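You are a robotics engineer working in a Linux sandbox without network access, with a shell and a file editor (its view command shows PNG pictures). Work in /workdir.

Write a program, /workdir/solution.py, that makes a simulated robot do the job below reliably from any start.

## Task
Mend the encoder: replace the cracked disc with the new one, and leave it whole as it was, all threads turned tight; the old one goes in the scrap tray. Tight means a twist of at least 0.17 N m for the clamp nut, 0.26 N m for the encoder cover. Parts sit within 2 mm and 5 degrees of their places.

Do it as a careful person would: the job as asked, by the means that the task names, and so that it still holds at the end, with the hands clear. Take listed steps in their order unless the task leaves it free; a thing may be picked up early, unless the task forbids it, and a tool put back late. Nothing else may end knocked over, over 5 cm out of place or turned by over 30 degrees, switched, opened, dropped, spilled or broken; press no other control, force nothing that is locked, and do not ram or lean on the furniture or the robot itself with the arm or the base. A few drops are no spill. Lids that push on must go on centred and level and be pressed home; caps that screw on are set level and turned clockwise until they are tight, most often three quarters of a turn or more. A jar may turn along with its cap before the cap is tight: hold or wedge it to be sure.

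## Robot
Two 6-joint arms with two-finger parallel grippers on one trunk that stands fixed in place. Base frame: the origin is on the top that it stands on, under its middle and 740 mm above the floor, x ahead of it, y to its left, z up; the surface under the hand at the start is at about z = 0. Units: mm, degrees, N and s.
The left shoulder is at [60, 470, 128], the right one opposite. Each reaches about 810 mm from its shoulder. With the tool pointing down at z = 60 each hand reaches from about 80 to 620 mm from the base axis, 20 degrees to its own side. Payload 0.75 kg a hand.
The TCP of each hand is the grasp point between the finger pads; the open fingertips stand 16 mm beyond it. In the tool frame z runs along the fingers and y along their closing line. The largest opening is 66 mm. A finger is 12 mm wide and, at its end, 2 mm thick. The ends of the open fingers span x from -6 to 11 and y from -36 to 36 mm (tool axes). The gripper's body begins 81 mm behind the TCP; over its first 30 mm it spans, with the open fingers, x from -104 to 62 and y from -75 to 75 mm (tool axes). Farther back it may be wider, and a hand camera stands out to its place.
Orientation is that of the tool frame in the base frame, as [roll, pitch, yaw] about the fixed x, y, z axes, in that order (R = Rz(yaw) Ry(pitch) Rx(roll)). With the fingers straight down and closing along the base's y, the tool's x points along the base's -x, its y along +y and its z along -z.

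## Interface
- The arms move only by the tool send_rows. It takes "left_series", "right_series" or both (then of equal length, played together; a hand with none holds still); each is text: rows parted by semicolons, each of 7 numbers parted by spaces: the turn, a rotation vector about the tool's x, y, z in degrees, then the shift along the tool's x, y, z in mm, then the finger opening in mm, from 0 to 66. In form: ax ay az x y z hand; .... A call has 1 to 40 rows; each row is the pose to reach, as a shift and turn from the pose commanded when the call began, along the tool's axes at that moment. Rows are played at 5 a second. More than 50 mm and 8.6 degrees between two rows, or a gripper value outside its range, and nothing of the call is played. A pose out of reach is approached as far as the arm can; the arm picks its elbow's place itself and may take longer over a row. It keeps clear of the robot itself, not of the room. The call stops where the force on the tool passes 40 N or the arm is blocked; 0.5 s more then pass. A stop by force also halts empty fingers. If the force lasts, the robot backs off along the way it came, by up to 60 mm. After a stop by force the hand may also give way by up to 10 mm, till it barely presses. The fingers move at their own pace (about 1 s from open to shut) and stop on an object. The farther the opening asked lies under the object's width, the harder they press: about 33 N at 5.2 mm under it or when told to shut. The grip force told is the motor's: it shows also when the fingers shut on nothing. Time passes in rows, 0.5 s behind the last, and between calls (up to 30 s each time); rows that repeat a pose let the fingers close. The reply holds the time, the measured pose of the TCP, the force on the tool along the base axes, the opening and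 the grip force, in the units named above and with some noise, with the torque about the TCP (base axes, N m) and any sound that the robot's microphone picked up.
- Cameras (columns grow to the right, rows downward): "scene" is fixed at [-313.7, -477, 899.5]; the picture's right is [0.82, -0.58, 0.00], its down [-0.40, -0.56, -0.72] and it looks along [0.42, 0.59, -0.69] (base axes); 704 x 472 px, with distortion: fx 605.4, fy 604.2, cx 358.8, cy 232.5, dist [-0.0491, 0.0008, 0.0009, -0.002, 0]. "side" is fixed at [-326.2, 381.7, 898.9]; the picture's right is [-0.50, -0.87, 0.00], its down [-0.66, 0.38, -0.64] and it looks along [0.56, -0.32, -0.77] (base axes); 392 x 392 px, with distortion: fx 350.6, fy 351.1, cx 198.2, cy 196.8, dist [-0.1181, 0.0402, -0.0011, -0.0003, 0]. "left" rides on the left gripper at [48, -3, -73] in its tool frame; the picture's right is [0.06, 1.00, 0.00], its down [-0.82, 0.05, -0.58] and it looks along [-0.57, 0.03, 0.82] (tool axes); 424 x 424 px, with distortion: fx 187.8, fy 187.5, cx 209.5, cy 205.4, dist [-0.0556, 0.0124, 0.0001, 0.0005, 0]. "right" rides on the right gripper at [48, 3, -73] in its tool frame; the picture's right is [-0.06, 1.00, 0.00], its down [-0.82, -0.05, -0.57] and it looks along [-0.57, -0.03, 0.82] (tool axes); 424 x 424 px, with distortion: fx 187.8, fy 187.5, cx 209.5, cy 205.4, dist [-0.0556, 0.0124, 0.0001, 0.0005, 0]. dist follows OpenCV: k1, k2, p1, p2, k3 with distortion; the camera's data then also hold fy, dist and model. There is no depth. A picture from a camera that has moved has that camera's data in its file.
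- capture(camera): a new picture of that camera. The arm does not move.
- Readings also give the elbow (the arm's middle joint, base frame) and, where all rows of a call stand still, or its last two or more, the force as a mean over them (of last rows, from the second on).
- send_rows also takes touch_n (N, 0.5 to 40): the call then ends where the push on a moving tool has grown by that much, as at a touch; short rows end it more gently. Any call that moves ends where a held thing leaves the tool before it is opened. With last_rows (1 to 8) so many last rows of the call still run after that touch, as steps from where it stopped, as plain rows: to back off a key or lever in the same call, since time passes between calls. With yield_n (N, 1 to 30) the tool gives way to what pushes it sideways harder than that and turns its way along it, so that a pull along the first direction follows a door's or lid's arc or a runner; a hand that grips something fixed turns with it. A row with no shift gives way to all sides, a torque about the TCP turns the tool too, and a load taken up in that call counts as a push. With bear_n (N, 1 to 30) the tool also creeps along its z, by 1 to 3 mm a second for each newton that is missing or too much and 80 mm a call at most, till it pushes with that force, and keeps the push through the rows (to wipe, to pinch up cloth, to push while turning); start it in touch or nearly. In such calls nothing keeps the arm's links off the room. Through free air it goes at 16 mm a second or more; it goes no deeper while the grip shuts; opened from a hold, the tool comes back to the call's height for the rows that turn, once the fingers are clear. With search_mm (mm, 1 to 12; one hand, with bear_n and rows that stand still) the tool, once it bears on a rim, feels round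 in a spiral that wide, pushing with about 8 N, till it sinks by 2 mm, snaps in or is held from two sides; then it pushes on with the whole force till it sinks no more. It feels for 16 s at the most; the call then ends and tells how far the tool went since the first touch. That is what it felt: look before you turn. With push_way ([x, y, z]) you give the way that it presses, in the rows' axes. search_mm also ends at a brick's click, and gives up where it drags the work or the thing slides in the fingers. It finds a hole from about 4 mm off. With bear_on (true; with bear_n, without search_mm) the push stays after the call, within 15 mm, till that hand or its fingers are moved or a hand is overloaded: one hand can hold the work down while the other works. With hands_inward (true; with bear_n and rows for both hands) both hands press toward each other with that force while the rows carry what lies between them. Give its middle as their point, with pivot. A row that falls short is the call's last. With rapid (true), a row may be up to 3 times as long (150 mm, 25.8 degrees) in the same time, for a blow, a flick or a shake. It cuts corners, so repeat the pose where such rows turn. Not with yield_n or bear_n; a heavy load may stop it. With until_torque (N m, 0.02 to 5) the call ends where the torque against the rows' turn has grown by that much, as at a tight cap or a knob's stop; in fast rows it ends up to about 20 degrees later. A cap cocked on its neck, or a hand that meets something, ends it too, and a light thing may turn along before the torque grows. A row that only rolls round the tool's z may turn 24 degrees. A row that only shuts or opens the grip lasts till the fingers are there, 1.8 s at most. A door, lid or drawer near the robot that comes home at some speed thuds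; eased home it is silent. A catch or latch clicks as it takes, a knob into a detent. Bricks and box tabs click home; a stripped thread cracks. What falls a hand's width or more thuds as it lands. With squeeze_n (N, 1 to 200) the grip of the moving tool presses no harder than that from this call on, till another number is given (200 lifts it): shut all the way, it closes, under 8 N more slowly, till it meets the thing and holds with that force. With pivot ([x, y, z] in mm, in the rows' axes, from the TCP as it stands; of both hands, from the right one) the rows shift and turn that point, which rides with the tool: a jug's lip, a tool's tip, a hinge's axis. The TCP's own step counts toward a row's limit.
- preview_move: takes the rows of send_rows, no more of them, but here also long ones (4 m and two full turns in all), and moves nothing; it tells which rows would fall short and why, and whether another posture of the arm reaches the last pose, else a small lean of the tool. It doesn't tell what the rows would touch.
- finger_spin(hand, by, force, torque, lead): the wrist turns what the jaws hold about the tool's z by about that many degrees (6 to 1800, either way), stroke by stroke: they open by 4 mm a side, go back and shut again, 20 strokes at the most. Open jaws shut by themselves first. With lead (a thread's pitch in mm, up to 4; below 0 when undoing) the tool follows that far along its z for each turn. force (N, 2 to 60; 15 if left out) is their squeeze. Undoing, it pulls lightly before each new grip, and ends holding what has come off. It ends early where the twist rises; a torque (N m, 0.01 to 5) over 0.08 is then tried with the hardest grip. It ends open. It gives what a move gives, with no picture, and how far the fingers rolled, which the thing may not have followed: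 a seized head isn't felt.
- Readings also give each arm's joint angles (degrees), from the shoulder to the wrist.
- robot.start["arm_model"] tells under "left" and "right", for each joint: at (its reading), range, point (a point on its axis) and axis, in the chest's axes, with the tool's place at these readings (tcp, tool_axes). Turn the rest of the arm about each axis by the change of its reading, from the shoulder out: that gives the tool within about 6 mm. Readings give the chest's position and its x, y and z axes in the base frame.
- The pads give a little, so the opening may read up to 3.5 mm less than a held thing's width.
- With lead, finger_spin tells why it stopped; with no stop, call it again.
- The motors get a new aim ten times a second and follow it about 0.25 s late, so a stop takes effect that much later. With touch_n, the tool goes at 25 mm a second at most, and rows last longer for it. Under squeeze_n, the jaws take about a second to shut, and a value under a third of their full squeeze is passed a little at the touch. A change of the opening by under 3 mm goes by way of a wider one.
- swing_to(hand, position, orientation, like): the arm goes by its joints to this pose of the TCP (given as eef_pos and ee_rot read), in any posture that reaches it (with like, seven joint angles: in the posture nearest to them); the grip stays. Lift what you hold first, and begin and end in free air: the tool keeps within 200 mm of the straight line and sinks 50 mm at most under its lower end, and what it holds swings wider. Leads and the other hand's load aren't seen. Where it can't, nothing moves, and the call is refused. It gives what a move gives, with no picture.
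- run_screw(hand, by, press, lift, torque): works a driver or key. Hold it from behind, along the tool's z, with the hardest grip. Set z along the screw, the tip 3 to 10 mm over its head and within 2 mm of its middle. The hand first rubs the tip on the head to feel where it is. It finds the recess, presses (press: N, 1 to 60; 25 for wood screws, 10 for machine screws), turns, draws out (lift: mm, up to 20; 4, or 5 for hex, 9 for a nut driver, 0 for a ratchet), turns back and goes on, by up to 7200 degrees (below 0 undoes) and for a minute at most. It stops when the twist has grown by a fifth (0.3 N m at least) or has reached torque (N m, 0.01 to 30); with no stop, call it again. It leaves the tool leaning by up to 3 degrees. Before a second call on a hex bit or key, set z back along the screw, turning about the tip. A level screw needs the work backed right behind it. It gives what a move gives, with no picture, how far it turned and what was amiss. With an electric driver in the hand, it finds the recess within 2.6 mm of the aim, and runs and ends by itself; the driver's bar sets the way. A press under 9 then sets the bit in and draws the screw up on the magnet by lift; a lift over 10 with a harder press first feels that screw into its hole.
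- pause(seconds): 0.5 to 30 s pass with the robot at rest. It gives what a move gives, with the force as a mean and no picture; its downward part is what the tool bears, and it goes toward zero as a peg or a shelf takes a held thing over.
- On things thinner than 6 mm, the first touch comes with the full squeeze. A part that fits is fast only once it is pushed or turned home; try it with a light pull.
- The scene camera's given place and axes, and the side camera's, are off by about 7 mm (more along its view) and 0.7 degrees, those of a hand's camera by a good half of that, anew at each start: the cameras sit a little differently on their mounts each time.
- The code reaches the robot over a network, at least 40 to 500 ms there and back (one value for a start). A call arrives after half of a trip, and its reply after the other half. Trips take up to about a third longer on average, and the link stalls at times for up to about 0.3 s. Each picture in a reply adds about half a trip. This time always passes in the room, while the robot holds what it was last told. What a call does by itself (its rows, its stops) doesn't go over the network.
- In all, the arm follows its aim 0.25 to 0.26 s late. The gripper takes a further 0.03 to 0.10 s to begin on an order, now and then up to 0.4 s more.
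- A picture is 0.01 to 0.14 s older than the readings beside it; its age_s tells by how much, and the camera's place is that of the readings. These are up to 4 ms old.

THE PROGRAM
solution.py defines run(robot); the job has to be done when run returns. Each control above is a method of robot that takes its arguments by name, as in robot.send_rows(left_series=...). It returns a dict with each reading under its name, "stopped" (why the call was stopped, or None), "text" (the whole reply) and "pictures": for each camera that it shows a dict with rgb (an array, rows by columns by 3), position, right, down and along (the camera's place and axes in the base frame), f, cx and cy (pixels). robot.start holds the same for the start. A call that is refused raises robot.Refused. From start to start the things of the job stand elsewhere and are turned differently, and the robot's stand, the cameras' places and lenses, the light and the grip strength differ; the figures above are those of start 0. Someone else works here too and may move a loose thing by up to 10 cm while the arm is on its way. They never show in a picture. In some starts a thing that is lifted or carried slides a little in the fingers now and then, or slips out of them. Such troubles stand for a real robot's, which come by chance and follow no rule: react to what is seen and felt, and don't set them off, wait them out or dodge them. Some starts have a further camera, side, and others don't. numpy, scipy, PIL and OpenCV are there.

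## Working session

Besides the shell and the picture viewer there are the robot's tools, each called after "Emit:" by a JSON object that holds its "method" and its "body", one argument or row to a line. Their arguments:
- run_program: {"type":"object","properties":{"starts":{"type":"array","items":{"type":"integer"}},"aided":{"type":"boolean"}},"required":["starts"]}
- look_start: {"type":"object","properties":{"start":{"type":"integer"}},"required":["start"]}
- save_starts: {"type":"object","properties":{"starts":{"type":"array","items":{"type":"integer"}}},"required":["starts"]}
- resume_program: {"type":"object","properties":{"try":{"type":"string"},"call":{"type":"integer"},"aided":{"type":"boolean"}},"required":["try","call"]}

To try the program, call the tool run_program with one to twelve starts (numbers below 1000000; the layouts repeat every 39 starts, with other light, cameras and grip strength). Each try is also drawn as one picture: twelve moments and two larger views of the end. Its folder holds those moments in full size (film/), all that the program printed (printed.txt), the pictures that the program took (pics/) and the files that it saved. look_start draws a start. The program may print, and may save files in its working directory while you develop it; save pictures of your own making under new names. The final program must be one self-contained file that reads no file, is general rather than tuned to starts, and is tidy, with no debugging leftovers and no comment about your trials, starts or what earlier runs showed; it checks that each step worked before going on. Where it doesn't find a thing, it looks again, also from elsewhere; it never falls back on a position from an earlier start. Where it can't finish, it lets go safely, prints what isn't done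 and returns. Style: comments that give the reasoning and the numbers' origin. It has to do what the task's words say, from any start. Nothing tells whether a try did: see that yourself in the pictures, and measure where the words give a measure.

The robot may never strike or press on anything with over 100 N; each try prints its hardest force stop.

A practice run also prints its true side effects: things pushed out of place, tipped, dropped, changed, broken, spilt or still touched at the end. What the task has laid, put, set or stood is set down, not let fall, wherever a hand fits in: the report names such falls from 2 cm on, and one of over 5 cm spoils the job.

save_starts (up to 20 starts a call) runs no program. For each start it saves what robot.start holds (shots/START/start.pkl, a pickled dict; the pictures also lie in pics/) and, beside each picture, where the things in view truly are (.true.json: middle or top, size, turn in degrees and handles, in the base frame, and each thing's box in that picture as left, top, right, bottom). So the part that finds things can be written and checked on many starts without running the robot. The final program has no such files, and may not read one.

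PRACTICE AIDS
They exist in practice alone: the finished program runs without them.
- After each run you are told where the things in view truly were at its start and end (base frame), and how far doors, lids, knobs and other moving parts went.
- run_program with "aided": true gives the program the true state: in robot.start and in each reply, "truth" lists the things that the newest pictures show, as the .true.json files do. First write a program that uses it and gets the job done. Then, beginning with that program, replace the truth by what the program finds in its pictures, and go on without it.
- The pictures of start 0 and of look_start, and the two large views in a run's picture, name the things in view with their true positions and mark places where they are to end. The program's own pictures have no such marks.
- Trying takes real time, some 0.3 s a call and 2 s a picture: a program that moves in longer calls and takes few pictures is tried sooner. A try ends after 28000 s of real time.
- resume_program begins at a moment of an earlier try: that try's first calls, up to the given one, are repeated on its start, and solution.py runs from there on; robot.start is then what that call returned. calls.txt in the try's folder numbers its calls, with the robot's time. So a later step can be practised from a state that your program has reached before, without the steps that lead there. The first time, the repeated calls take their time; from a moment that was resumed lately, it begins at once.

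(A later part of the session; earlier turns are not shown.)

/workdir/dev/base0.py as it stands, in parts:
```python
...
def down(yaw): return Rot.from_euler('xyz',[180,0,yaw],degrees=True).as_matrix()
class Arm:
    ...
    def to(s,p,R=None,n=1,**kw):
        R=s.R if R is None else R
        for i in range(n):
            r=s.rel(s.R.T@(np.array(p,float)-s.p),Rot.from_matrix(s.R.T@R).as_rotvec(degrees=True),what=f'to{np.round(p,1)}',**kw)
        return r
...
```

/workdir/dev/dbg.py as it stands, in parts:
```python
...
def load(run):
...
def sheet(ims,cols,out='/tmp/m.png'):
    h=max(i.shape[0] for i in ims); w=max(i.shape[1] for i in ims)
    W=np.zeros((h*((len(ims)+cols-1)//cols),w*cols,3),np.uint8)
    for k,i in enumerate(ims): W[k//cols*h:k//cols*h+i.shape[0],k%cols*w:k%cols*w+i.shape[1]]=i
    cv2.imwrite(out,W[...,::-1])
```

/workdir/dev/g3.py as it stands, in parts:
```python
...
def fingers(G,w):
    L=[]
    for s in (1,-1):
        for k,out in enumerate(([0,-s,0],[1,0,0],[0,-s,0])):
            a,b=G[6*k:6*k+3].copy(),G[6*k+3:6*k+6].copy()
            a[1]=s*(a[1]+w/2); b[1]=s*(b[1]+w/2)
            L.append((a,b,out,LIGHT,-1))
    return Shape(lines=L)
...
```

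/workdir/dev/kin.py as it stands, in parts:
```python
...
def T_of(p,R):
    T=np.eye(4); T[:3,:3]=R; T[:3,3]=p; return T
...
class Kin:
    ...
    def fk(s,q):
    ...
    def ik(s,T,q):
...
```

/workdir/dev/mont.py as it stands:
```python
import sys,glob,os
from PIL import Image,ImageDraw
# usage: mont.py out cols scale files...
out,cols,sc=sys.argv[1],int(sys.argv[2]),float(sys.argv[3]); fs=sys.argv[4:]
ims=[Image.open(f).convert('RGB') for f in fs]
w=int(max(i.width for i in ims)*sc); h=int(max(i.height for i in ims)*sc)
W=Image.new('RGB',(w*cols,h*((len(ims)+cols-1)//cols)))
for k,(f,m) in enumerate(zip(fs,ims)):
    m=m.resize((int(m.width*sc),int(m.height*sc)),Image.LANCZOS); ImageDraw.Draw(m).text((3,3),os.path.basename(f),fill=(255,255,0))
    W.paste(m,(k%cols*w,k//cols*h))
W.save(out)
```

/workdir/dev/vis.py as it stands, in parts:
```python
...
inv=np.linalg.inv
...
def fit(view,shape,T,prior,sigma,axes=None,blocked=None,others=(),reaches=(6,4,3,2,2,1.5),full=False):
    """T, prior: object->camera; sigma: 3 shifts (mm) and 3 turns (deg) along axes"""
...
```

Emit:
{"method": "run_program", "body": {
  "starts": [1,4,6,9,12,17],
  "aided": false
}}

```text
start 1: the program ran to its end; ended at 13 s after 15 calls; force stops 0; side effects: none; picture: runs/016_start1/film.png
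truly, at the start (base frame, mm): new disc middle [222.0, 56.0, 13.0], turned -78.0 degrees; encoder cover middle [175.0, 140.0, 82.0], turned -90.0 degrees; encoder scrap top [215.0, -90.0, 4.0], turned -90.0 degrees; leaflet middle [439.0, 228.0, 133.0], turned -98.0 degrees; disc carrier middle [145.0, 340.0, 11.0], turned -90.0 degrees; card tray left back ear middle [234.0, -558.0, 2.0], turned to 0.0 degrees (shut 90.0, open 0.0); card tray left inner wall middle [145.0, -488.0, 2.0], turned to 0.0 degrees (shut 90.0, open 0.0); leaflet middle [474.0, -680.0, 133.0], turned -90.0 degrees; card tray left wall top middle [145.0, -520.0, 2.0], turned to 0.0 degrees (shut 90.0, open 0.0); card tray left outer wall middle [145.0, -552.0, 2.0], turned to 0.0 degrees (shut 90.0, open 0.0); card tray back wall middle [236.0, -680.0, 2.0], turned to 0.0 degrees (shut 90.0, open 0.0); card tray middle [145.0, -680.0, 2.0], turned -90.0 degrees; blue impeller middle [50.0, -320.0, 23.0], turned -79.0 degrees; red impeller middle [320.0, -770.0, 23.0], turned -90.0 degrees; scrap tray middle [215.0, -90.0, 12.0], turned -90.0 degrees
truly, at the end (base frame, mm): new disc middle [222.0, 56.0, 13.0], turned -78.0 degrees; encoder cover middle [175.0, 140.0, 82.0], turned -90.0 degrees; encoder scrap top [215.0, -90.0, 4.0], turned -90.0 degrees; scrap tray middle [215.0, -90.0, 12.0], turned -90.0 degrees; card tray left back ear middle [234.0, -558.0, 2.0], turned to 0.0 degrees (shut 90.0, open 0.0); card tray left inner wall middle [145.0, -488.0, 2.0], turned to 0.0 degrees (shut 90.0, open 0.0); leaflet middle [474.0, -680.0, 133.0], turned -90.0 degrees; card tray left wall top middle [145.0, -520.0, 2.0], turned to 0.0 degrees (shut 90.0, open 0.0); card tray left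 outer wall middle [145.0, -552.0, 2.0], turned to 0.0 degrees (shut 90.0, open 0.0); leaflet middle [439.0, 228.0, 133.0], turned -98.0 degrees; card tray back wall middle [236.0, -680.0, 2.0], turned to 0.0 degrees (shut 90.0, open 0.0); card tray middle [145.0, -680.0, 2.0], turned -90.0 degrees; blue impeller middle [50.0, -320.0, 23.0], turned -79.0 degrees; red impeller middle [320.0, -770.0, 23.0], turned -90.0 degrees; disc carrier middle [145.0, 340.0, 11.0], turned -90.0 degrees
truly, parts that move: card tray left back ear turns from 90 (shut) to 0 (open) degrees: 0 at the start, 0 to 0 on the way, 0 at the end; card tray left inner wall turns from 90 (shut) to 0 (open) degrees: 0 at the start, 0 to 0 on the way, 0 at the end; card tray left wall top turns from 90 (shut) to 0 (open) degrees: 0 at the start, 0 to 0 on the way, 0 at the end; card tray left outer wall turns from 90 (shut) to 0 (open) degrees: 0 at the start, 0 to 0 on the way, 0 at the end; card tray back wall turns from 90 (shut) to 0 (open) degrees: 0 at the start, 0 to 0 on the way, 0 at the end

cap left t None None None F None M None w None None q None None ['taken'] ['left']
to[184.2   6.4 300. ] t 10.9 [190.1, 14.3, 303.4] [-179.9, -0.2, 106.5] F [-1.4, 5.5, -3.1] M [-0.03, 0.02, -0.01] w 66.1 0.1 q [74.0, 37.3, 0.0, 17.5, 0.1, 125.4, 0.5] None ['left hand out of reach, approached as far as the arm can: row 5 (row 5: joint 5 at its end (1 is at the shoulder); short by 8.0 mm and 1.0 degrees)'] []
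cap left t None None None F None M None w None None q None None ['taken'] ['left']

start 4: the program ran to its end; ended at 12 s after 15 calls; force stops 0; side effects: none; picture: runs/016_start4/film.png
truly, at the start (base frame, mm): new disc middle [189.0, 416.0, 8.0], turned -88.0 degrees; encoder cover middle [175.0, 140.0, 82.0], turned -90.0 degrees; encoder scrap top [215.0, -90.0, 4.0], turned -90.0 degrees; card tray left back ear middle [234.0, -558.0, 2.0], turned to 0.0 degrees (shut 90.0, open 0.0); card tray left inner wall middle [145.0, -488.0, 2.0], turned to 0.0 degrees (shut 90.0, open 0.0); disc carrier middle [145.0, 340.0, 11.0], turned -90.0 degrees; leaflet middle [474.0, -680.0, 133.0], turned -90.0 degrees; card tray left wall top middle [145.0, -520.0, 2.0], turned to 0.0 degrees (shut 90.0, open 0.0); card tray left outer wall middle [145.0, -552.0, 2.0], turned to 0.0 degrees (shut 90.0, open 0.0); card tray back wall middle [236.0, -680.0, 2.0], turned to 0.0 degrees (shut 90.0, open 0.0); card tray middle [145.0, -680.0, 2.0], turned -90.0 degrees; leaflet middle [431.0, 12.0, 133.0], turned -102.0 degrees; blue impeller middle [50.0, -320.0, 23.0], turned -79.0 degrees; red impeller middle [320.0, -770.0, 23.0], turned -90.0 degrees
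truly, at the end (base frame, mm): new disc middle [189.0, 416.0, 8.0], turned -88.0 degrees; encoder cover middle [175.0, 140.0, 82.0], turned -90.0 degrees; encoder scrap top [215.0, -90.0, 4.0], turned -90.0 degrees; scrap tray middle [215.0, -90.0, 12.0], turned -90.0 degrees; leaflet middle [431.0, 12.0, 133.0], turned -102.0 degrees; card tray left back ear middle [234.0, -558.0, 2.0], turned to 0.0 degrees (shut 90.0, open 0.0); card tray left inner wall middle [145.0, -488.0, 2.0], turned to 0.0 degrees (shut 90.0, open 0.0); leaflet middle [474.0, -680.0, 133.0], turned -90.0 degrees; card tray left wall top middle [145.0, -520.0, 2.0], turned to 0.0 degrees (shut 90.0, open 0.0); card tray left outer wall middle [145.0, -552.0, 2.0], turned to 0.0 degrees (shut 90.0, open 0.0); card tray back wall middle [236.0, -680.0, 2.0], turned to 0.0 degrees (shut 90.0, open 0.0); card tray middle [145.0, -680.0, 2.0], turned -90.0 degrees; blue impeller middle [50.0, -320.0, 23.0], turned -79.0 degrees; red impeller middle [320.0, -770.0, 23.0], turned -90.0 degrees; disc carrier middle [145.0, 340.0, 11.0], turned -90.0 degrees
truly, parts that move: card tray left back ear turns from 90 (shut) to 0 (open) degrees: 0 at the start, 0 to 0 on the way, 0 at the end; card tray left inner wall turns from 90 (shut) to 0 (open) degrees: 0 at the start, 0 to 0 on the way, 0 at the end; card tray left wall top turns from 90 (shut) to 0 (open) degrees: 0 at the start, 0 to 0 on the way, 0 at the end; card tray left outer wall turns from 90 (shut) to 0 (open) degrees: 0 at the start, 0 to 0 on the way, 0 at the end; card tray back wall turns from 90 (shut) to 0 (open) degrees: 0 at the start, 0 to 0 on the way, 0 at the end
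] []
cap left t None None None F None M None w None None q None None ['taken'] ['left']
to[184.2   6.4 300. ] t 10.5 [190.9, 11.2, 298.9] [179.7, -0.3, 106.5] F [-1.3, 4.2, -2.2] M [0.0, 0.02, 0.0] w 65.9 0.1 q [74.2, 37.7, 0.0, 17.9, -0.4, 124.7, 0.5] None ['left hand out of reach, approached as far as the arm can: row 5 (row 5: joint 5 at its end (1 is at the shoulder); short by 8.0 mm and 1.0 degrees)'] []
cap left t None None None F None M None w None None q None None ['taken'] ['left']

start 6: the program ran to its end; ended at 16 s after 15 calls; force stops 0; side effects: none; picture: runs/016_start6/film.png
truly, at the start (base frame, mm): new disc middle [190.0, 371.0, 17.0], turned 167.0 degrees; encoder cover middle [175.0, 140.0, 82.0], turned -90.0 degrees; encoder scrap top [215.0, -90.0, 4.0], turned -90.0 degrees; card tray left back ear middle [234.0, -558.0, 2.0], turned to 0.0 degrees (shut 90.0, open 0.0); disc carrier middle [217.0, 393.0, 11.0], turned -64.0 degrees; card tray left inner wall middle [145.0, -488.0, 2.0], turned to 0.0 degrees (shut 90.0, open 0.0); leaflet middle [474.0, -680.0, 133.0], turned -90.0 degrees; card tray left wall top middle [145.0, -520.0, 2.0], turned to 0.0 degrees (shut 90.0, open 0.0); card tray left outer wall middle [145.0, -552.0, 2.0], turned to 0.0 degrees (shut 90.0, open 0.0); card tray back wall middle [236.0, -680.0, 2.0], turned to 0.0 degrees (shut 90.0, open 0.0); card tray middle [145.0, -680.0, 2.0], turned -90.0 degrees; blue impeller middle [50.0, -320.0, 23.0], turned -79.0 degrees; red impeller middle [320.0, -770.0, 23.0], turned -90.0 degrees; leaflet middle [401.0, 87.0, 133.0], turned -95.0 degrees
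truly, at the end (base frame, mm): new disc middle [190.0, 371.0, 17.0], turned 167.0 degrees; encoder cover middle [175.0, 140.0, 82.0], turned -90.0 degrees; encoder scrap top [215.0, -90.0, 4.0], turned -90.0 degrees; scrap tray middle [215.0, -90.0, 12.0], turned -90.0 degrees; leaflet middle [401.0, 87.0, 133.0], turned -95.0 degrees; card tray left back ear middle [234.0, -558.0, 2.0], turned to 0.0 degrees (shut 90.0, open 0.0); card tray left inner wall middle [145.0, -488.0, 2.0], turned to 0.0 degrees (shut 90.0, open 0.0); leaflet middle [474.0, -680.0, 133.0], turned -90.0 degrees; card tray left wall top middle [145.0, -520.0, 2.0], turned to 0.0 degrees (shut 90.0, open 0.0); card tray left outer wall middle [145.0, -552.0, 2.0], turned to 0.0 degrees (shut 90.0, open 0.0); card tray back wall middle [236.0, -680.0, 2.0], turned to 0.0 degrees (shut 90.0, open 0.0); card tray middle [145.0, -680.0, 2.0], turned -90.0 degrees; blue impeller middle [50.0, -320.0, 23.0], turned -79.0 degrees; red impeller middle [320.0, -770.0, 23.0], turned -90.0 degrees
truly, parts that move: card tray left back ear turns from 90 (shut) to 0 (open) degrees: 0 at the start, 0 to 0 on the way, 0 at the end; card tray left inner wall turns from 90 (shut) to 0 (open) degrees: 0 at the start, 0 to 0 on the way, 0 at the end; card tray left wall top turns from 90 (shut) to 0 (open) degrees: 0 at the start, 0 to 0 on the way, 0 at the end; card tray left outer wall turns from 90 (shut) to 0 (open) degrees: 0 at the start, 0 to 0 on the way, 0 at the end; card tray back wall turns from 90 (shut) to 0 (open) degrees: 0 at the start, 0 to 0 on the way, 0 at the end
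[]
cap left t None None None F None M None w None None q None None ['taken'] ['left']
to[184.2   6.4 300. ] t 12.2 [188.3, 10.9, 302.2] [179.8, 0.2, 106.4] F [-1.3, 4.4, -1.0] M [-0.01, 0.02, 0.01] w 65.9 0.2 q [74.5, 38.6, 0.0, 15.3, -0.2, 125.9, 0.7] None ['left hand out of reach, approached as far as the arm can: row 5 (row 5: joint 5 at its end (1 is at the shoulder); short by 5.0 mm and 0.0 degrees)'] []
cap left t None None None F None M None w None None q None None ['taken'] ['left']

start 9: the program ran to its end; ended at 12 s after 15 calls; force stops 0; side effects: none; picture: runs/016_start9/film.png
truly, at the start (base frame, mm): new disc middle [-6.0, 344.0, 8.0], turned 3.0 degrees; encoder cover middle [175.0, 140.0, 82.0], turned -90.0 degrees; encoder scrap top [215.0, -90.0, 4.0], turned -90.0 degrees; leaflet middle [417.0, 233.0, 133.0], turned -102.0 degrees; card tray left back ear middle [234.0, -558.0, 2.0], turned to 0.0 degrees (shut 90.0, open 0.0); card tray left inner wall middle [145.0, -488.0, 2.0], turned to 0.0 degrees (shut 90.0, open 0.0); leaflet middle [474.0, -680.0, 133.0], turned -90.0 degrees; card tray left wall top middle [145.0, -520.0, 2.0], turned to 0.0 degrees (shut 90.0, open 0.0); card tray left outer wall middle [145.0, -552.0, 2.0], turned to 0.0 degrees (shut 90.0, open 0.0); card tray back wall middle [236.0, -680.0, 2.0], turned to 0.0 degrees (shut 90.0, open 0.0); disc carrier middle [69.0, 358.0, 11.0], turned -58.0 degrees; card tray middle [145.0, -680.0, 2.0], turned -90.0 degrees; blue impeller middle [50.0, -320.0, 23.0], turned -79.0 degrees; red impeller middle [320.0, -770.0, 23.0], turned -90.0 degrees
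truly, at the end (base frame, mm): new disc middle [-6.0, 344.0, 8.0], turned 3.0 degrees; encoder cover middle [175.0, 140.0, 82.0], turned -90.0 degrees; encoder scrap top [215.0, -90.0, 4.0], turned -90.0 degrees; scrap tray middle [215.0, -90.0, 12.0], turned -90.0 degrees; card tray left back ear middle [234.0, -558.0, 2.0], turned to 0.0 degrees (shut 90.0, open 0.0); card tray left inner wall middle [145.0, -488.0, 2.0], turned to 0.0 degrees (shut 90.0, open 0.0); leaflet middle [474.0, -680.0, 133.0], turned -90.0 degrees; card tray left wall top middle [145.0, -520.0, 2.0], turned to 0.0 degrees (shut 90.0, open 0.0); card tray left outer wall middle [145.0, -552.0, 2.0], turned to 0.0 degrees (shut 90.0, open 0.0); leaflet middle [417.0, 233.0, 133.0], turned -102.0 degrees; card tray back wall middle [236.0, -680.0, 2.0], turned to 0.0 degrees (shut 90.0, open 0.0); card tray middle [145.0, -680.0, 2.0], turned -90.0 degrees; blue impeller middle [50.0, -320.0, 23.0], turned -79.0 degrees; red impeller middle [320.0, -770.0, 23.0], turned -90.0 degrees
truly, parts that move: card tray left back ear turns from 90 (shut) to 0 (open) degrees: 0 at the start, 0 to 0 on the way, 0 at the end; card tray left inner wall turns from 90 (shut) to 0 (open) degrees: 0 at the start, 0 to 0 on the way, 0 at the end; card tray left wall top turns from 90 (shut) to 0 (open) degrees: 0 at the start, 0 to 0 on the way, 0 at the end; card tray left outer wall turns from 90 (shut) to 0 (open) degrees: 0 at the start, 0 to 0 on the way, 0 at the end; card tray back wall turns from 90 (shut) to 0 (open) degrees: 0 at the start, 0 to 0 on the way, 0 at the end
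[]
cap left t None None None F None M None w None None q None None ['taken'] ['left']
to[184.2   6.4 300. ] t 10.2 [188.4, 9.1, 300.7] [179.7, 0.5, 106.2] F [-0.9, 4.7, -2.1] M [-0.05, -0.01, 0.03] w 66.0 0.0 q [74.6, 37.8, 0.0, 17.1, -0.3, 124.5, 0.5] None ['left hand out of reach, approached as far as the arm can: row 5 (row 5: joint 5 at its end (1 is at the shoulder); short by 5.0 mm and 0.0 degrees)'] []
cap left t None None None F None M None w None None q None None ['taken'] ['left']

start 12: the program ran to its end; ended at 11 s after 15 calls; force stops 0; side effects: none; picture: runs/016_start12/film.png
truly, at the start (base frame, mm): new disc middle [209.0, 324.0, 17.0], turned -72.0 degrees; encoder cover middle [175.0, 140.0, 82.0], turned -90.0 degrees; encoder scrap top [215.0, -90.0, 4.0], turned -90.0 degrees; disc carrier middle [244.0, 324.0, 11.0], turned -98.0 degrees; card tray left back ear middle [234.0, -558.0, 2.0], turned to 0.0 degrees (shut 90.0, open 0.0); card tray left inner wall middle [145.0, -488.0, 2.0], turned to 0.0 degrees (shut 90.0, open 0.0); card tray left wall top middle [145.0, -520.0, 2.0], turned to 0.0 degrees (shut 90.0, open 0.0); leaflet middle [474.0, -680.0, 133.0], turned -90.0 degrees; card tray left outer wall middle [145.0, -552.0, 2.0], turned to 0.0 degrees (shut 90.0, open 0.0); leaflet middle [422.0, 73.0, 133.0], turned -95.0 degrees; card tray back wall middle [236.0, -680.0, 2.0], turned to 0.0 degrees (shut 90.0, open 0.0); card tray left front ear middle [56.0, -558.0, 2.0], turned to 0.0 degrees (shut 90.0, open 0.0); card tray middle [145.0, -680.0, 2.0], turned -90.0 degrees; blue impeller middle [50.0, -320.0, 23.0], turned -79.0 degrees; red impeller middle [320.0, -770.0, 23.0], turned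 -90.0 degrees
truly, at the end (base frame, mm): new disc middle [209.0, 324.0, 17.0], turned -72.0 degrees; encoder cover middle [175.0, 140.0, 82.0], turned -90.0 degrees; encoder scrap top [215.0, -90.0, 4.0], turned -90.0 degrees; scrap tray middle [215.0, -90.0, 12.0], turned -90.0 degrees; leaflet middle [422.0, 73.0, 133.0], turned -95.0 degrees; card tray left back ear middle [234.0, -558.0, 2.0], turned to 0.0 degrees (shut 90.0, open 0.0); card tray left inner wall middle [145.0, -488.0, 2.0], turned to 0.0 degrees (shut 90.0, open 0.0); card tray left wall top middle [145.0, -520.0, 2.0], turned to 0.0 degrees (shut 90.0, open 0.0); leaflet middle [474.0, -680.0, 133.0], turned -90.0 degrees; card tray left outer wall middle [145.0, -552.0, 2.0], turned to 0.0 degrees (shut 90.0, open 0.0); card tray back wall middle [236.0, -680.0, 2.0], turned to 0.0 degrees (shut 90.0, open 0.0); card tray left front ear middle [56.0, -558.0, 2.0], turned to 0.0 degrees (shut 90.0, open 0.0); card tray middle [145.0, -680.0, 2.0], turned -90.0 degrees; blue impeller middle [50.0, -320.0, 23.0], turned -79.0 degrees; disc carrier middle [244.0, 324.0, 11.0], turned -98.0 degrees; red impeller middle [320.0, -770.0, 23.0], turned -90.0 degrees
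truly, parts that move: card tray left back ear turns from 90 (shut) to 0 (open) degrees: 0 at the start, 0 to 0 on the way, 0 at the end; card tray left inner wall turns from 90 (shut) to 0 (open) degrees: 0 at the start, 0 to 0 on the way, 0 at the end; card tray left wall top turns from 90 (shut) to 0 (open) degrees: 0 at the start, 0 to 0 on the way, 0 at the end; card tray left outer wall turns from 90 (shut) to 0 (open) degrees: 0 at the start, 0 to 0 on the way, 0 at the end; card tray back wall turns from 90 (shut) to 0 (open) degrees: 0 at the start, 0 to 0 on the way, 0 at the end; card tray left front ear turns from 90 (shut) to 0 (open) degrees: 0 at the start, 0 to 0 on the way, 0 at the end
]
cap left t None None None F None M None w None None q None None ['taken'] ['left']
to[184.2   6.4 300. ] t 9.9 [191.1, 11.9, 300.9] [179.8, -0.1, 106.3] F [-0.9, 4.9, -1.9] M [-0.03, -0.02, 0.05] w 66.0 0.0 q [74.1, 38.1, 0.0, 16.5, -0.2, 125.5, 0.2] None ['left hand out of reach, approached as far as the arm can: row 5 (row 5: joint 5 at its end (1 is at the shoulder); short by 6.0 mm and 0.0 degrees)'] []
cap left t None None None F None M None w None None q None None ['taken'] ['left']

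start 17: the program ran to its end; ended at 11 s after 15 calls; force stops 0; side effects: none; picture: runs/016_start17/film.png
truly, at the start (base frame, mm): new disc middle [52.0, 277.0, 8.0], turned 129.0 degrees; encoder cover middle [75.0, 140.0, 82.0], turned -90.0 degrees; encoder scrap top [115.0, -90.0, 4.0], turned -90.0 degrees; leaflet middle [359.0, 238.0, 133.0], turned -91.0 degrees; leaflet middle [374.0, -680.0, 133.0], turned -90.0 degrees; card tray left back ear middle [134.0, -558.0, 2.0], turned to 0.0 degrees (shut 90.0, open 0.0); card tray left outer wall middle [45.0, -552.0, 2.0], turned to 0.0 degrees (shut 90.0, open 0.0); card tray back wall middle [136.0, -680.0, 2.0], turned to 0.0 degrees (shut 90.0, open 0.0); red impeller middle [220.0, -770.0, 23.0], turned -90.0 degrees
truly, at the end (base frame, mm): new disc middle [52.0, 277.0, 8.0], turned 129.0 degrees; encoder cover middle [75.0, 140.0, 82.0], turned -90.0 degrees; encoder scrap top [115.0, -90.0, 4.0], turned -90.0 degrees; scrap tray middle [115.0, -90.0, 12.0], turned -90.0 degrees; leaflet middle [374.0, -680.0, 133.0], turned -90.0 degrees; leaflet middle [359.0, 238.0, 133.0], turned -91.0 degrees; card tray left back ear middle [134.0, -558.0, 2.0], turned to 0.0 degrees (shut 90.0, open 0.0); card tray left outer wall middle [45.0, -552.0, 2.0], turned to 0.0 degrees (shut 90.0, open 0.0); card tray back wall middle [136.0, -680.0, 2.0], turned to 0.0 degrees (shut 90.0, open 0.0); red impeller middle [220.0, -770.0, 23.0], turned -90.0 degrees
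truly, parts that move: card tray left back ear turns from 90 (shut) to 0 (open) degrees: 0 at the start, 0 to 0 on the way, 0 at the end; card tray left outer wall turns from 90 (shut) to 0 (open) degrees: 0 at the start, 0 to 0 on the way, 0 at the end; card tray back wall turns from 90 (shut) to 0 (open) degrees: 0 at the start, 0 to 0 on the way, 0 at the end
] []
cap left t None None None F None M None w None None q None None ['taken'] ['left']
to[184.2   6.4 300. ] t 9.8 [190.3, 9.7, 299.2] [179.9, 0.1, 106.6] F [-1.1, 3.8, -2.3] M [0.02, -0.01, 0.03] w 65.9 0.1 q [74.2, 38.7, 0.0, 15.9, -0.1, 125.4, 0.7] None ['left hand out of reach, approached as far as the arm can: row 5 (row 5: joint 5 at its end (1 is at the shoulder); short by 5.0 mm and 0.0 degrees)'] []
cap left t None None None F None M None w None None q None None ['taken'] ['left']
```

```bash
cd /workdir && cat runs/016_start4/preview.txt | cut -c1-700; python dev/mont.py /tmp/m.png 4 1.0 runs/016_start{1,6,17}/pics/0{0[1-9],1?}_left.png; python - <<'EOF'
import sys; sys.path.insert(0,'/workdir/dev')
from dbg import *
from kin import *
s=pickle.load(open('/workdir/shots/0/start.pkl','rb')); K=Kin(s)
for rad in (130,160,200,350,450,520,560,581,600,620):
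    row=[]
    for z in (20,60,120,175,230,300):
        T=T_of([60+rad*np.cos(-1.2),470+rad*np.sin(-1.2),z],Rot.from_euler('xyz',[180,0,180-68.75],degrees=True).as_matrix())
        q=K.ik(T,[69,0,100,0,80,0]); ok=np.linalg.norm(K.fk(q)[0][:3,3]-T[:3,3])<.1
        row.append(f'{q[1]:.0f},{q[2]:.0f},{q[4]:.0f}' if ok else '-')
    print(rad,row)
EOF
```

```text
((15, 330, 90), 140, {'stopped': None, 'text': "left hand would fall short: row 1 (row 1: the arm would meet the robot's body; short by 9.0 mm and 1.0 degrees; no clear posture reaches the last pose from here; it does with the tool turned by [23.0, -20.0, 1.0] degrees about the base axes)", 'left hand would fall short': "row 1 (row 1: the arm would meet the robot's body; short by 9.0 mm and 1.0 degrees; no clear posture reaches the last pose from here; it does with the tool turned by [23.0, -20.0, 1.0] degrees about the base axes)", 'pictures': {}})
((175, 390, 25), 145, {'stopped': None, 'text': 'every row is in reach', 'every row is in reach': '', 'pictures': {}})
((175, 390, 25), 235, {'stopped': None, 'text': "left hand would fall short: row 1 (row 1: the arm would meet the robot's body; short by 48.0 mm and 14.0 degrees; no clear posture reaches the last pose from here)", 'left hand would fall short': "row 1 (row 1: the arm would meet the robot's body; short by 48.0 mm and 14.0 degrees; no clear posture reaches the last pose from here)", 'pictures': {}})
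((175, 390, 25), 325, {'stopped': None, 'text': 'left hand would fall short: row 1 (row 1: joint 6 at its end (1 is at the shoulder); short by 11.0 mm and 3.0 degrees; no clear posture reaches the last pose from here; it does with the tool turned by [-2.0, 15.0, 0.0] degrees about the base axes)', 'left hand would fall short': 'row 1 (row 1: joint 6 at its end (1 is at the shoulder); short by 11.0 mm and 3.0 degrees; no clear posture reaches the last pose from here; it does with the tool turned by [-2.0, 15.0, 0.0] degrees about the base axes)', 'pictures': {}})
((11, 138, 25), 80, {'stopped': None, 'text': 'every row is in reach', 'every row is in reach': '', 'pictures': {}})
((11, 138, 25), 170, {'stopped': None, 'text': 'every row is in reach', 'every row is in reach': '', 'pictures': {}})
130 ['-29,161,48', '-37,156,61', '-43,146,77', '-45,136,89', '-44,126,99', '-41,110,111']
160 ['-22,156,46', '-29,151,58', '-36,143,73', '-38,133,85', '-38,123,96', '-35,107,108']
200 ['-13,149,45', '-20,145,55', '-27,137,70', '-30,128,82', '-30,118,92', '-28,103,105']
350 ['12,118,51', '7,115,58', '2,109,69', '-1,101,80', '-2,92,90', '-0,76,104']
450 ['27,93,60', '24,90,67', '20,84,77', '18,75,86', '19,64,97', '24,42,114']
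520 ['40,70,70', '37,67,76', '35,59,86', '35,48,97', '42,25,113', '-']
560 ['49,52,79', '47,48,85', '48,36,97', '-', '-', '-']
581 ['56,39,85', '56,32,92', '-', '-', '-', '-']
600 ['-', '-', '-', '-', '-', '-']
620 ['-', '-', '-', '-', '-', '-']
```

View /tmp/m.png

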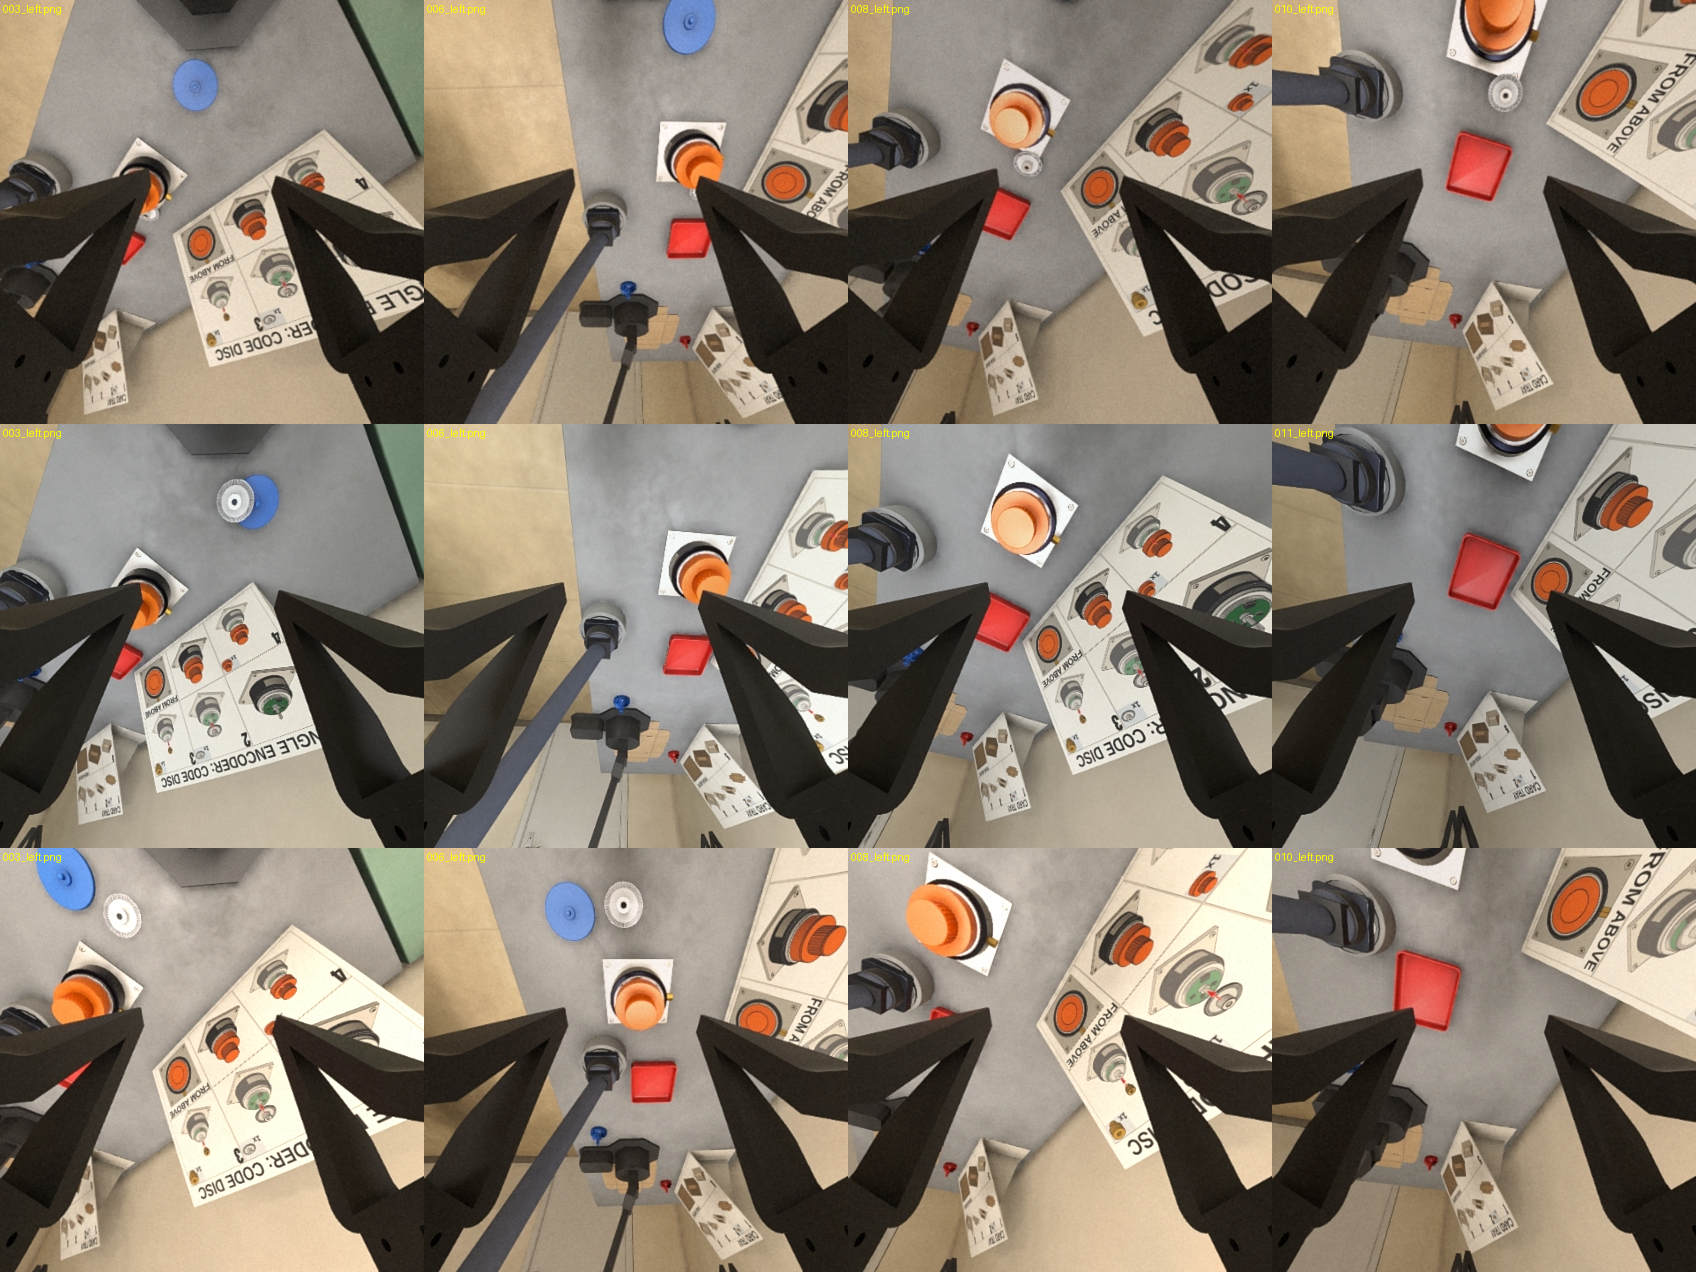

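```bash
mkdir -p /workdir/src && cd /workdir/src && cat > 1_geometry.py <<'EOF'
"""Replace the cracked code disc of the angle encoder, with the left arm.

The cover and the clamp nut are unscrewed and set aside, the old disc goes into
the scrap tray, the new one onto the shaft, and nut and cover are screwed tight.

The arm's readings are millimetres and degrees off, and the bores forgive about
2 mm. So each step is steered by the hand camera: outlines of known size are
fitted to the edges in its pictures, which gives the pose of the encoder, of a
part on the table, and of a part between the fingers.

Lengths are in mm, angles in degrees, poses are 4 x 4 matrices in the base
frame. A part's own frame has its origin in the middle of its foot, z up.
"""
from dataclasses import dataclass

import cv2
import numpy as np
from numpy.linalg import inv, norm
from scipy.optimize import least_squares
from scipy.spatial.transform import Rotation


class Trouble(Exception):
    """A step did not come out as it should."""


class Slipped(Trouble):
    """The held part has left the fingers."""


# ---------------------------------------------------------------- geometry

def pose(place=(0, 0, 0), axes=np.eye(3)):
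    result = np.eye(4)
    result[:3, :3], result[:3, 3] = axes, place
    return result


def rotation(vector):
    return Rotation.from_rotvec(vector, degrees=True).as_matrix()


def rotvec(axes):
    return Rotation.from_matrix(axes).as_rotvec(degrees=True)


def shift(x=0.0, y=0.0, z=0.0):
    return pose((x, y, z))


def turn(x=0.0, y=0.0, z=0.0):
    return pose(axes=rotation((x, y, z)))


def apply(frame, points):
    return np.asarray(points, float) @ frame[:3, :3].T + frame[:3, 3]


def unit(vectors):
    return vectors / np.maximum(norm(vectors, axis=-1, keepdims=True), 1e-9)


def heading(vector):
    return np.degrees(np.arctan2(vector[1], vector[0]))


def tilt(frame):
    """The angle between a frame's z and that of the frame it is given in."""
    return np.degrees(np.arccos(np.clip(frame[2, 2], -1, 1)))


def untwisted(frame, like):
    """A round part's frame, spun about its own z to lie closest to `like`."""
    between = frame[:3, :3].T @ like[:3, :3]
    return frame @ turn(z=heading([between[0, 0] + between[1, 1],
                                   between[1, 0] - between[0, 1]]))


def read_pose(reply, hand):
    axes = Rotation.from_euler("xyz", reply[hand + "_ee_rot"], degrees=True)
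    return pose(reply[hand + "_eef_pos"], axes.as_matrix())


def as_series(steps, opening):
    """Poses relative to the start of a call, as the text that the arm takes."""
    return ";".join(" ".join(f"{value:.3f}" for value in
                             (*rotvec(step[:3, :3]), *step[:3, 3], opening))
                    for step in steps)


EOF
cat > 2_shapes.py <<'EOF'
# ------------------------------------------------------------------ shapes

# An edge is looked for in one of two layers of a picture: its brightness, or
# red less blue, in which the orange cover and the brass nut stand out.
LIGHT, WARM = 0, 1


@dataclass(frozen=True)
class Shape:
    """A thing's edges, and the cylinders of it that hide what lies behind.

    Each edge ends with its layer and a sign: +1 where the layer is higher on
    the inner side, -1 where it is lower, 0 where that depends on the light.
    """
    solids: tuple = ()  # radius, foot, top
    rings: tuple = ()   # radius, height, ...
    walls: tuple = ()   # radius, foot, top, ...: a cylinder's two sides as seen
    lines: tuple = ()   # one end, other end, outward direction, ...

    def carrying(self, other, height):
        """This shape with a round one standing on its axis."""
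        return Shape(
            self.solids + tuple((r, a + height, b + height) for r, a, b in other.solids),
            self.rings + tuple((r, z + height, *rest) for r, z, *rest in other.rings),
            self.walls + tuple((r, a + height, b + height, *rest)
                               for r, a, b, *rest in other.walls),
            self.lines)

    def hides(self, points, eye, margin):
        """Which lines of sight pass through the solids, grown by `margin`."""
        sight = eye - points
        rise = np.where(abs(sight[:, 2]) < 1e-6, 1e-6, sight[:, 2])
        nearest = -(points[:, :2] * sight[:, :2]).sum(1) / ((sight[:, :2] ** 2).sum(1) + 1e-9)
        hidden = np.zeros(len(points), bool)
        for radius, foot, top in self.solids:
            ends = (np.array([[foot - margin], [top + margin]]) - points[:, 2]) / rise
            first, last = np.clip(np.sort(ends, 0), 0, 1)
            at = points + np.clip(nearest, first, last)[:, None] * sight
            hidden |= (last > first) & (norm(at[:, :2], axis=1) < radius + margin)
        return hidden

    def outline(self, eye, gap):
        """Points `gap` apart on the edges that `eye` sees.

        Columns: place (3), along the edge (3), outward (3), layer, sign.
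        """
        rows = []

        def add(points, along, outward, *kind):
            rows.append(np.hstack([points] + [np.broadcast_to(v, (len(points), np.shape(v)[-1]))
                                              for v in (along, outward, kind)]))

        def add_line(a, b, outward, *kind):
            a, b = np.array(a, float), np.array(b, float)
            seen_length = norm(np.cross(b - a, unit(eye - a)))
            add(np.linspace(a, b, int(seen_length / gap) + 3)[1:-1], unit(b - a), outward, *kind)

        for radius, z, *kind in self.rings:
            angles = np.linspace(0, 2 * np.pi, max(16, int(2 * np.pi * radius / gap)), False)
            outward = np.c_[np.cos(angles), np.sin(angles), 0 * angles]
            add(radius * outward + (0, 0, z), np.cross((0, 0, 1), outward), outward, *kind)
        for radius, foot, top, *kind in self.walls:
            if norm(eye[:2]) > 1.1 * radius:
                spread = np.degrees(np.arccos(radius / norm(eye[:2])))
                for angle in heading(eye) - spread, heading(eye) + spread:
                    outward = rotation((0, 0, angle))[:, 0]
                    add_line(radius * outward + (0, 0, foot), radius * outward + (0, 0, top),
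                             outward, *kind)
        for line in self.lines:
            add_line(*line)
        edges = np.vstack(rows)
        return edges[~self.hides(edges[:, :3], eye, -0.2)]


# The sizes below are measured on the things themselves, from pictures taken
# all round them; the cover's 79 mm and the disc's 60 mm set the scale.
PLATE = 62.2  # half the side of the encoder's base plate
HOUSING = Shape(  # plate, black body with its lip, bright flange
    solids=((48.9, 5.7, 44.7), (49.9, 40, 44.7), (42.8, 44.7, 53.5)),
    rings=((48.9, 5.7, LIGHT, -1), (49.9, 44.7, LIGHT, -1),
           (42.8, 44.7, LIGHT, 1), (42.8, 53.5, LIGHT, 1)),
    walls=((48.9, 5.7, 40, LIGHT, -1),),
    lines=tuple((*apply(turn(z=side), [(PLATE, -PLATE, 5.7), (PLATE, PLATE, 5.7), (1, 0, 0)]),
                 LIGHT, 1) for side in (0, 90, 180, 270)))
INSIDES = Shape(solids=((35, 53.5, 62), (30, 62, 71), (12.5, 71, 111)))  # thread, disc, nut
COVER_SHAPE = Shape(  # skirt and knob
    solids=((39.5, 0, 25.8), (23.7, 25.8, 56)),
    rings=((39.5, 0.3, WARM, 1), (39.5, 25.8, WARM, 1), (23.7, 56, WARM, 1)),
    walls=((39.5, 0, 25.8, WARM, 1), (23.7, 25.8, 56, WARM, 1)))
NUT_SHAPE = Shape(  # knurled head on a narrower collar, and the bore
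    solids=((9, 0, 9.3), (12.2, 9.3, 19)),
    rings=((12.2, 19, WARM, 1), (12.2, 9.3, WARM, 1), (4.6, 19, LIGHT, -1)),
    walls=((12.2, 9.3, 19, WARM, 1),))
DISC_SHAPE = Shape(  # rim, both ends of the dark slits, hub and bore
    solids=((30, 0, 3), (10.5, 3, 16)),
    rings=((30, 3, LIGHT, 1), (28.8, 3, LIGHT, -1), (22.4, 3, LIGHT, 1),
           (10.5, 16, LIGHT, 0), (4.5, 16, LIGHT, -1)))

# A finger's outline as its camera sees it, in tool axes, with y counted from
# the pad: up the front ridge, the two corners of the tip, up the back edge.
FINGER = np.array([(12.65, 12.0, -8.1), (8.0, 2.0, 15.6), (8.0, 0.1, 15.6),
                   (-1.7, 0.0, 15.1), (-18.2, 4.5, -28.9)])
TIP = 15.5  # how far the tips stand beyond the TCP
PAD_MIDDLE = 3.0  # the tips' middle lies this far off the roll axis, along x


def finger_corners(opening):
    return [(FINGER + (0, opening / 2, 0)) * (1, side, 1) for side in (1, -1)]


def finger_shape(opening):
    lines = []
    for corners in finger_corners(opening):
        inward = (0, -np.sign(corners[0, 1]), 0)
        lines += [(corners[0], corners[1], (1, 0, 0), LIGHT, -1),
                  (corners[2], corners[3], inward, LIGHT, -1),
                  (corners[3], corners[4], inward, LIGHT, -1)]
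    return Shape(lines=tuple(lines))


@dataclass(frozen=True)
class Part:
    name: str
    shape: Shape
    width: float        # across the place where it is gripped
    grip: float         # the TCP's height over its foot when it is gripped
    seat: float         # its foot's height over the table when it is home
    entry: float        # its foot's height where it first meets shaft or thread
    loose: float        # its foot's height when it has slid on as far as it goes
    pitch: float = 0.0
    tight: float = 0.0  # N m, from the task
    warm: bool = True   # orange, brass or brown, as against white

    @property
    def radius(self):
        return max(radius for radius, _, _ in self.shape.solids)

    @property
    def height(self):
        return max(top for _, _, top in self.shape.solids)

    @property
    def opening(self):
        """Leaves 8 mm of air a side, and keeps the tips within a disc's rim."""
        return min(self.width + 16, 66)


# The grips leave the tips 7 mm over the cover's shoulder, 3 mm over the nut's
# foot and 3 mm over a disc's face, so that they drag on nothing.
COVER = Part("cover", COVER_SHAPE, 47.4, 48.5, 54, 62, 58.7, pitch=1.5, tight=0.26)
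NUT = Part("clamp nut", NUT_SHAPE, 24.4, 18.5, 84, 98, 91.7, pitch=1.25, tight=0.17)
OLD_DISC = Part("old disc", DISC_SHAPE, 21, 21.5, 68, 98, 68)
NEW_DISC = Part("new disc", DISC_SHAPE, 21, 21.5, 68, 98, 68, warm=False)
CLOSED_ENCODER = HOUSING.carrying(COVER_SHAPE, COVER.seat)


EOF
cat > 3_vision.py <<'EOF'
# ------------------------------------------------------ poses from pictures

class View:
    """A picture with its camera. `pose` is the camera's, and may be bettered."""

    def __init__(self, picture):
        rgb = np.asarray(picture["rgb"], np.float32)
        # The exposure differs, so the bulk of the picture is brought to one level.
        self.rgb = rgb * (150 / max(float(np.percentile(rgb.mean(2), 65)), 30))
        self.layers = [cv2.GaussianBlur(layer, (0, 0), 0.6) for layer in
                       (self.rgb.mean(2), self.rgb[..., 0] - self.rgb[..., 2])]
        self.focal = np.array([picture["f"], picture.get("fy", picture["f"])])
        self.centre = np.array([picture["cx"], picture["cy"]])
        self.dist = picture.get("dist", (0, 0, 0, 0, 0))
        axes = np.array([picture["right"], picture["down"], picture["along"]]).T
        self.pose = pose(picture["position"], Rotation.from_matrix(axes).as_matrix())
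        self.open = np.zeros(rgb.shape[:2], np.float32)  # 1 where the room shows
        self.open[3:-3, 3:-3] = 1

    def project(self, points):
        local = (points - self.pose[:3, 3]) @ self.pose[:3, :3]
        # Far outside the picture the lens formula folds back, hence the clip.
        x, y = (np.clip(local[..., k] / np.maximum(local[..., 2], 1e-3), -2, 2) for k in (0, 1))
        k1, k2, p1, p2, k3 = self.dist
        r2 = x * x + y * y
        scale = 1 + r2 * (k1 + r2 * (k2 + r2 * k3))
        return np.stack([x * scale + 2 * p1 * x * y + p2 * (r2 + 2 * x * x),
                         y * scale + p1 * (r2 + 2 * y * y) + 2 * p2 * x * y],
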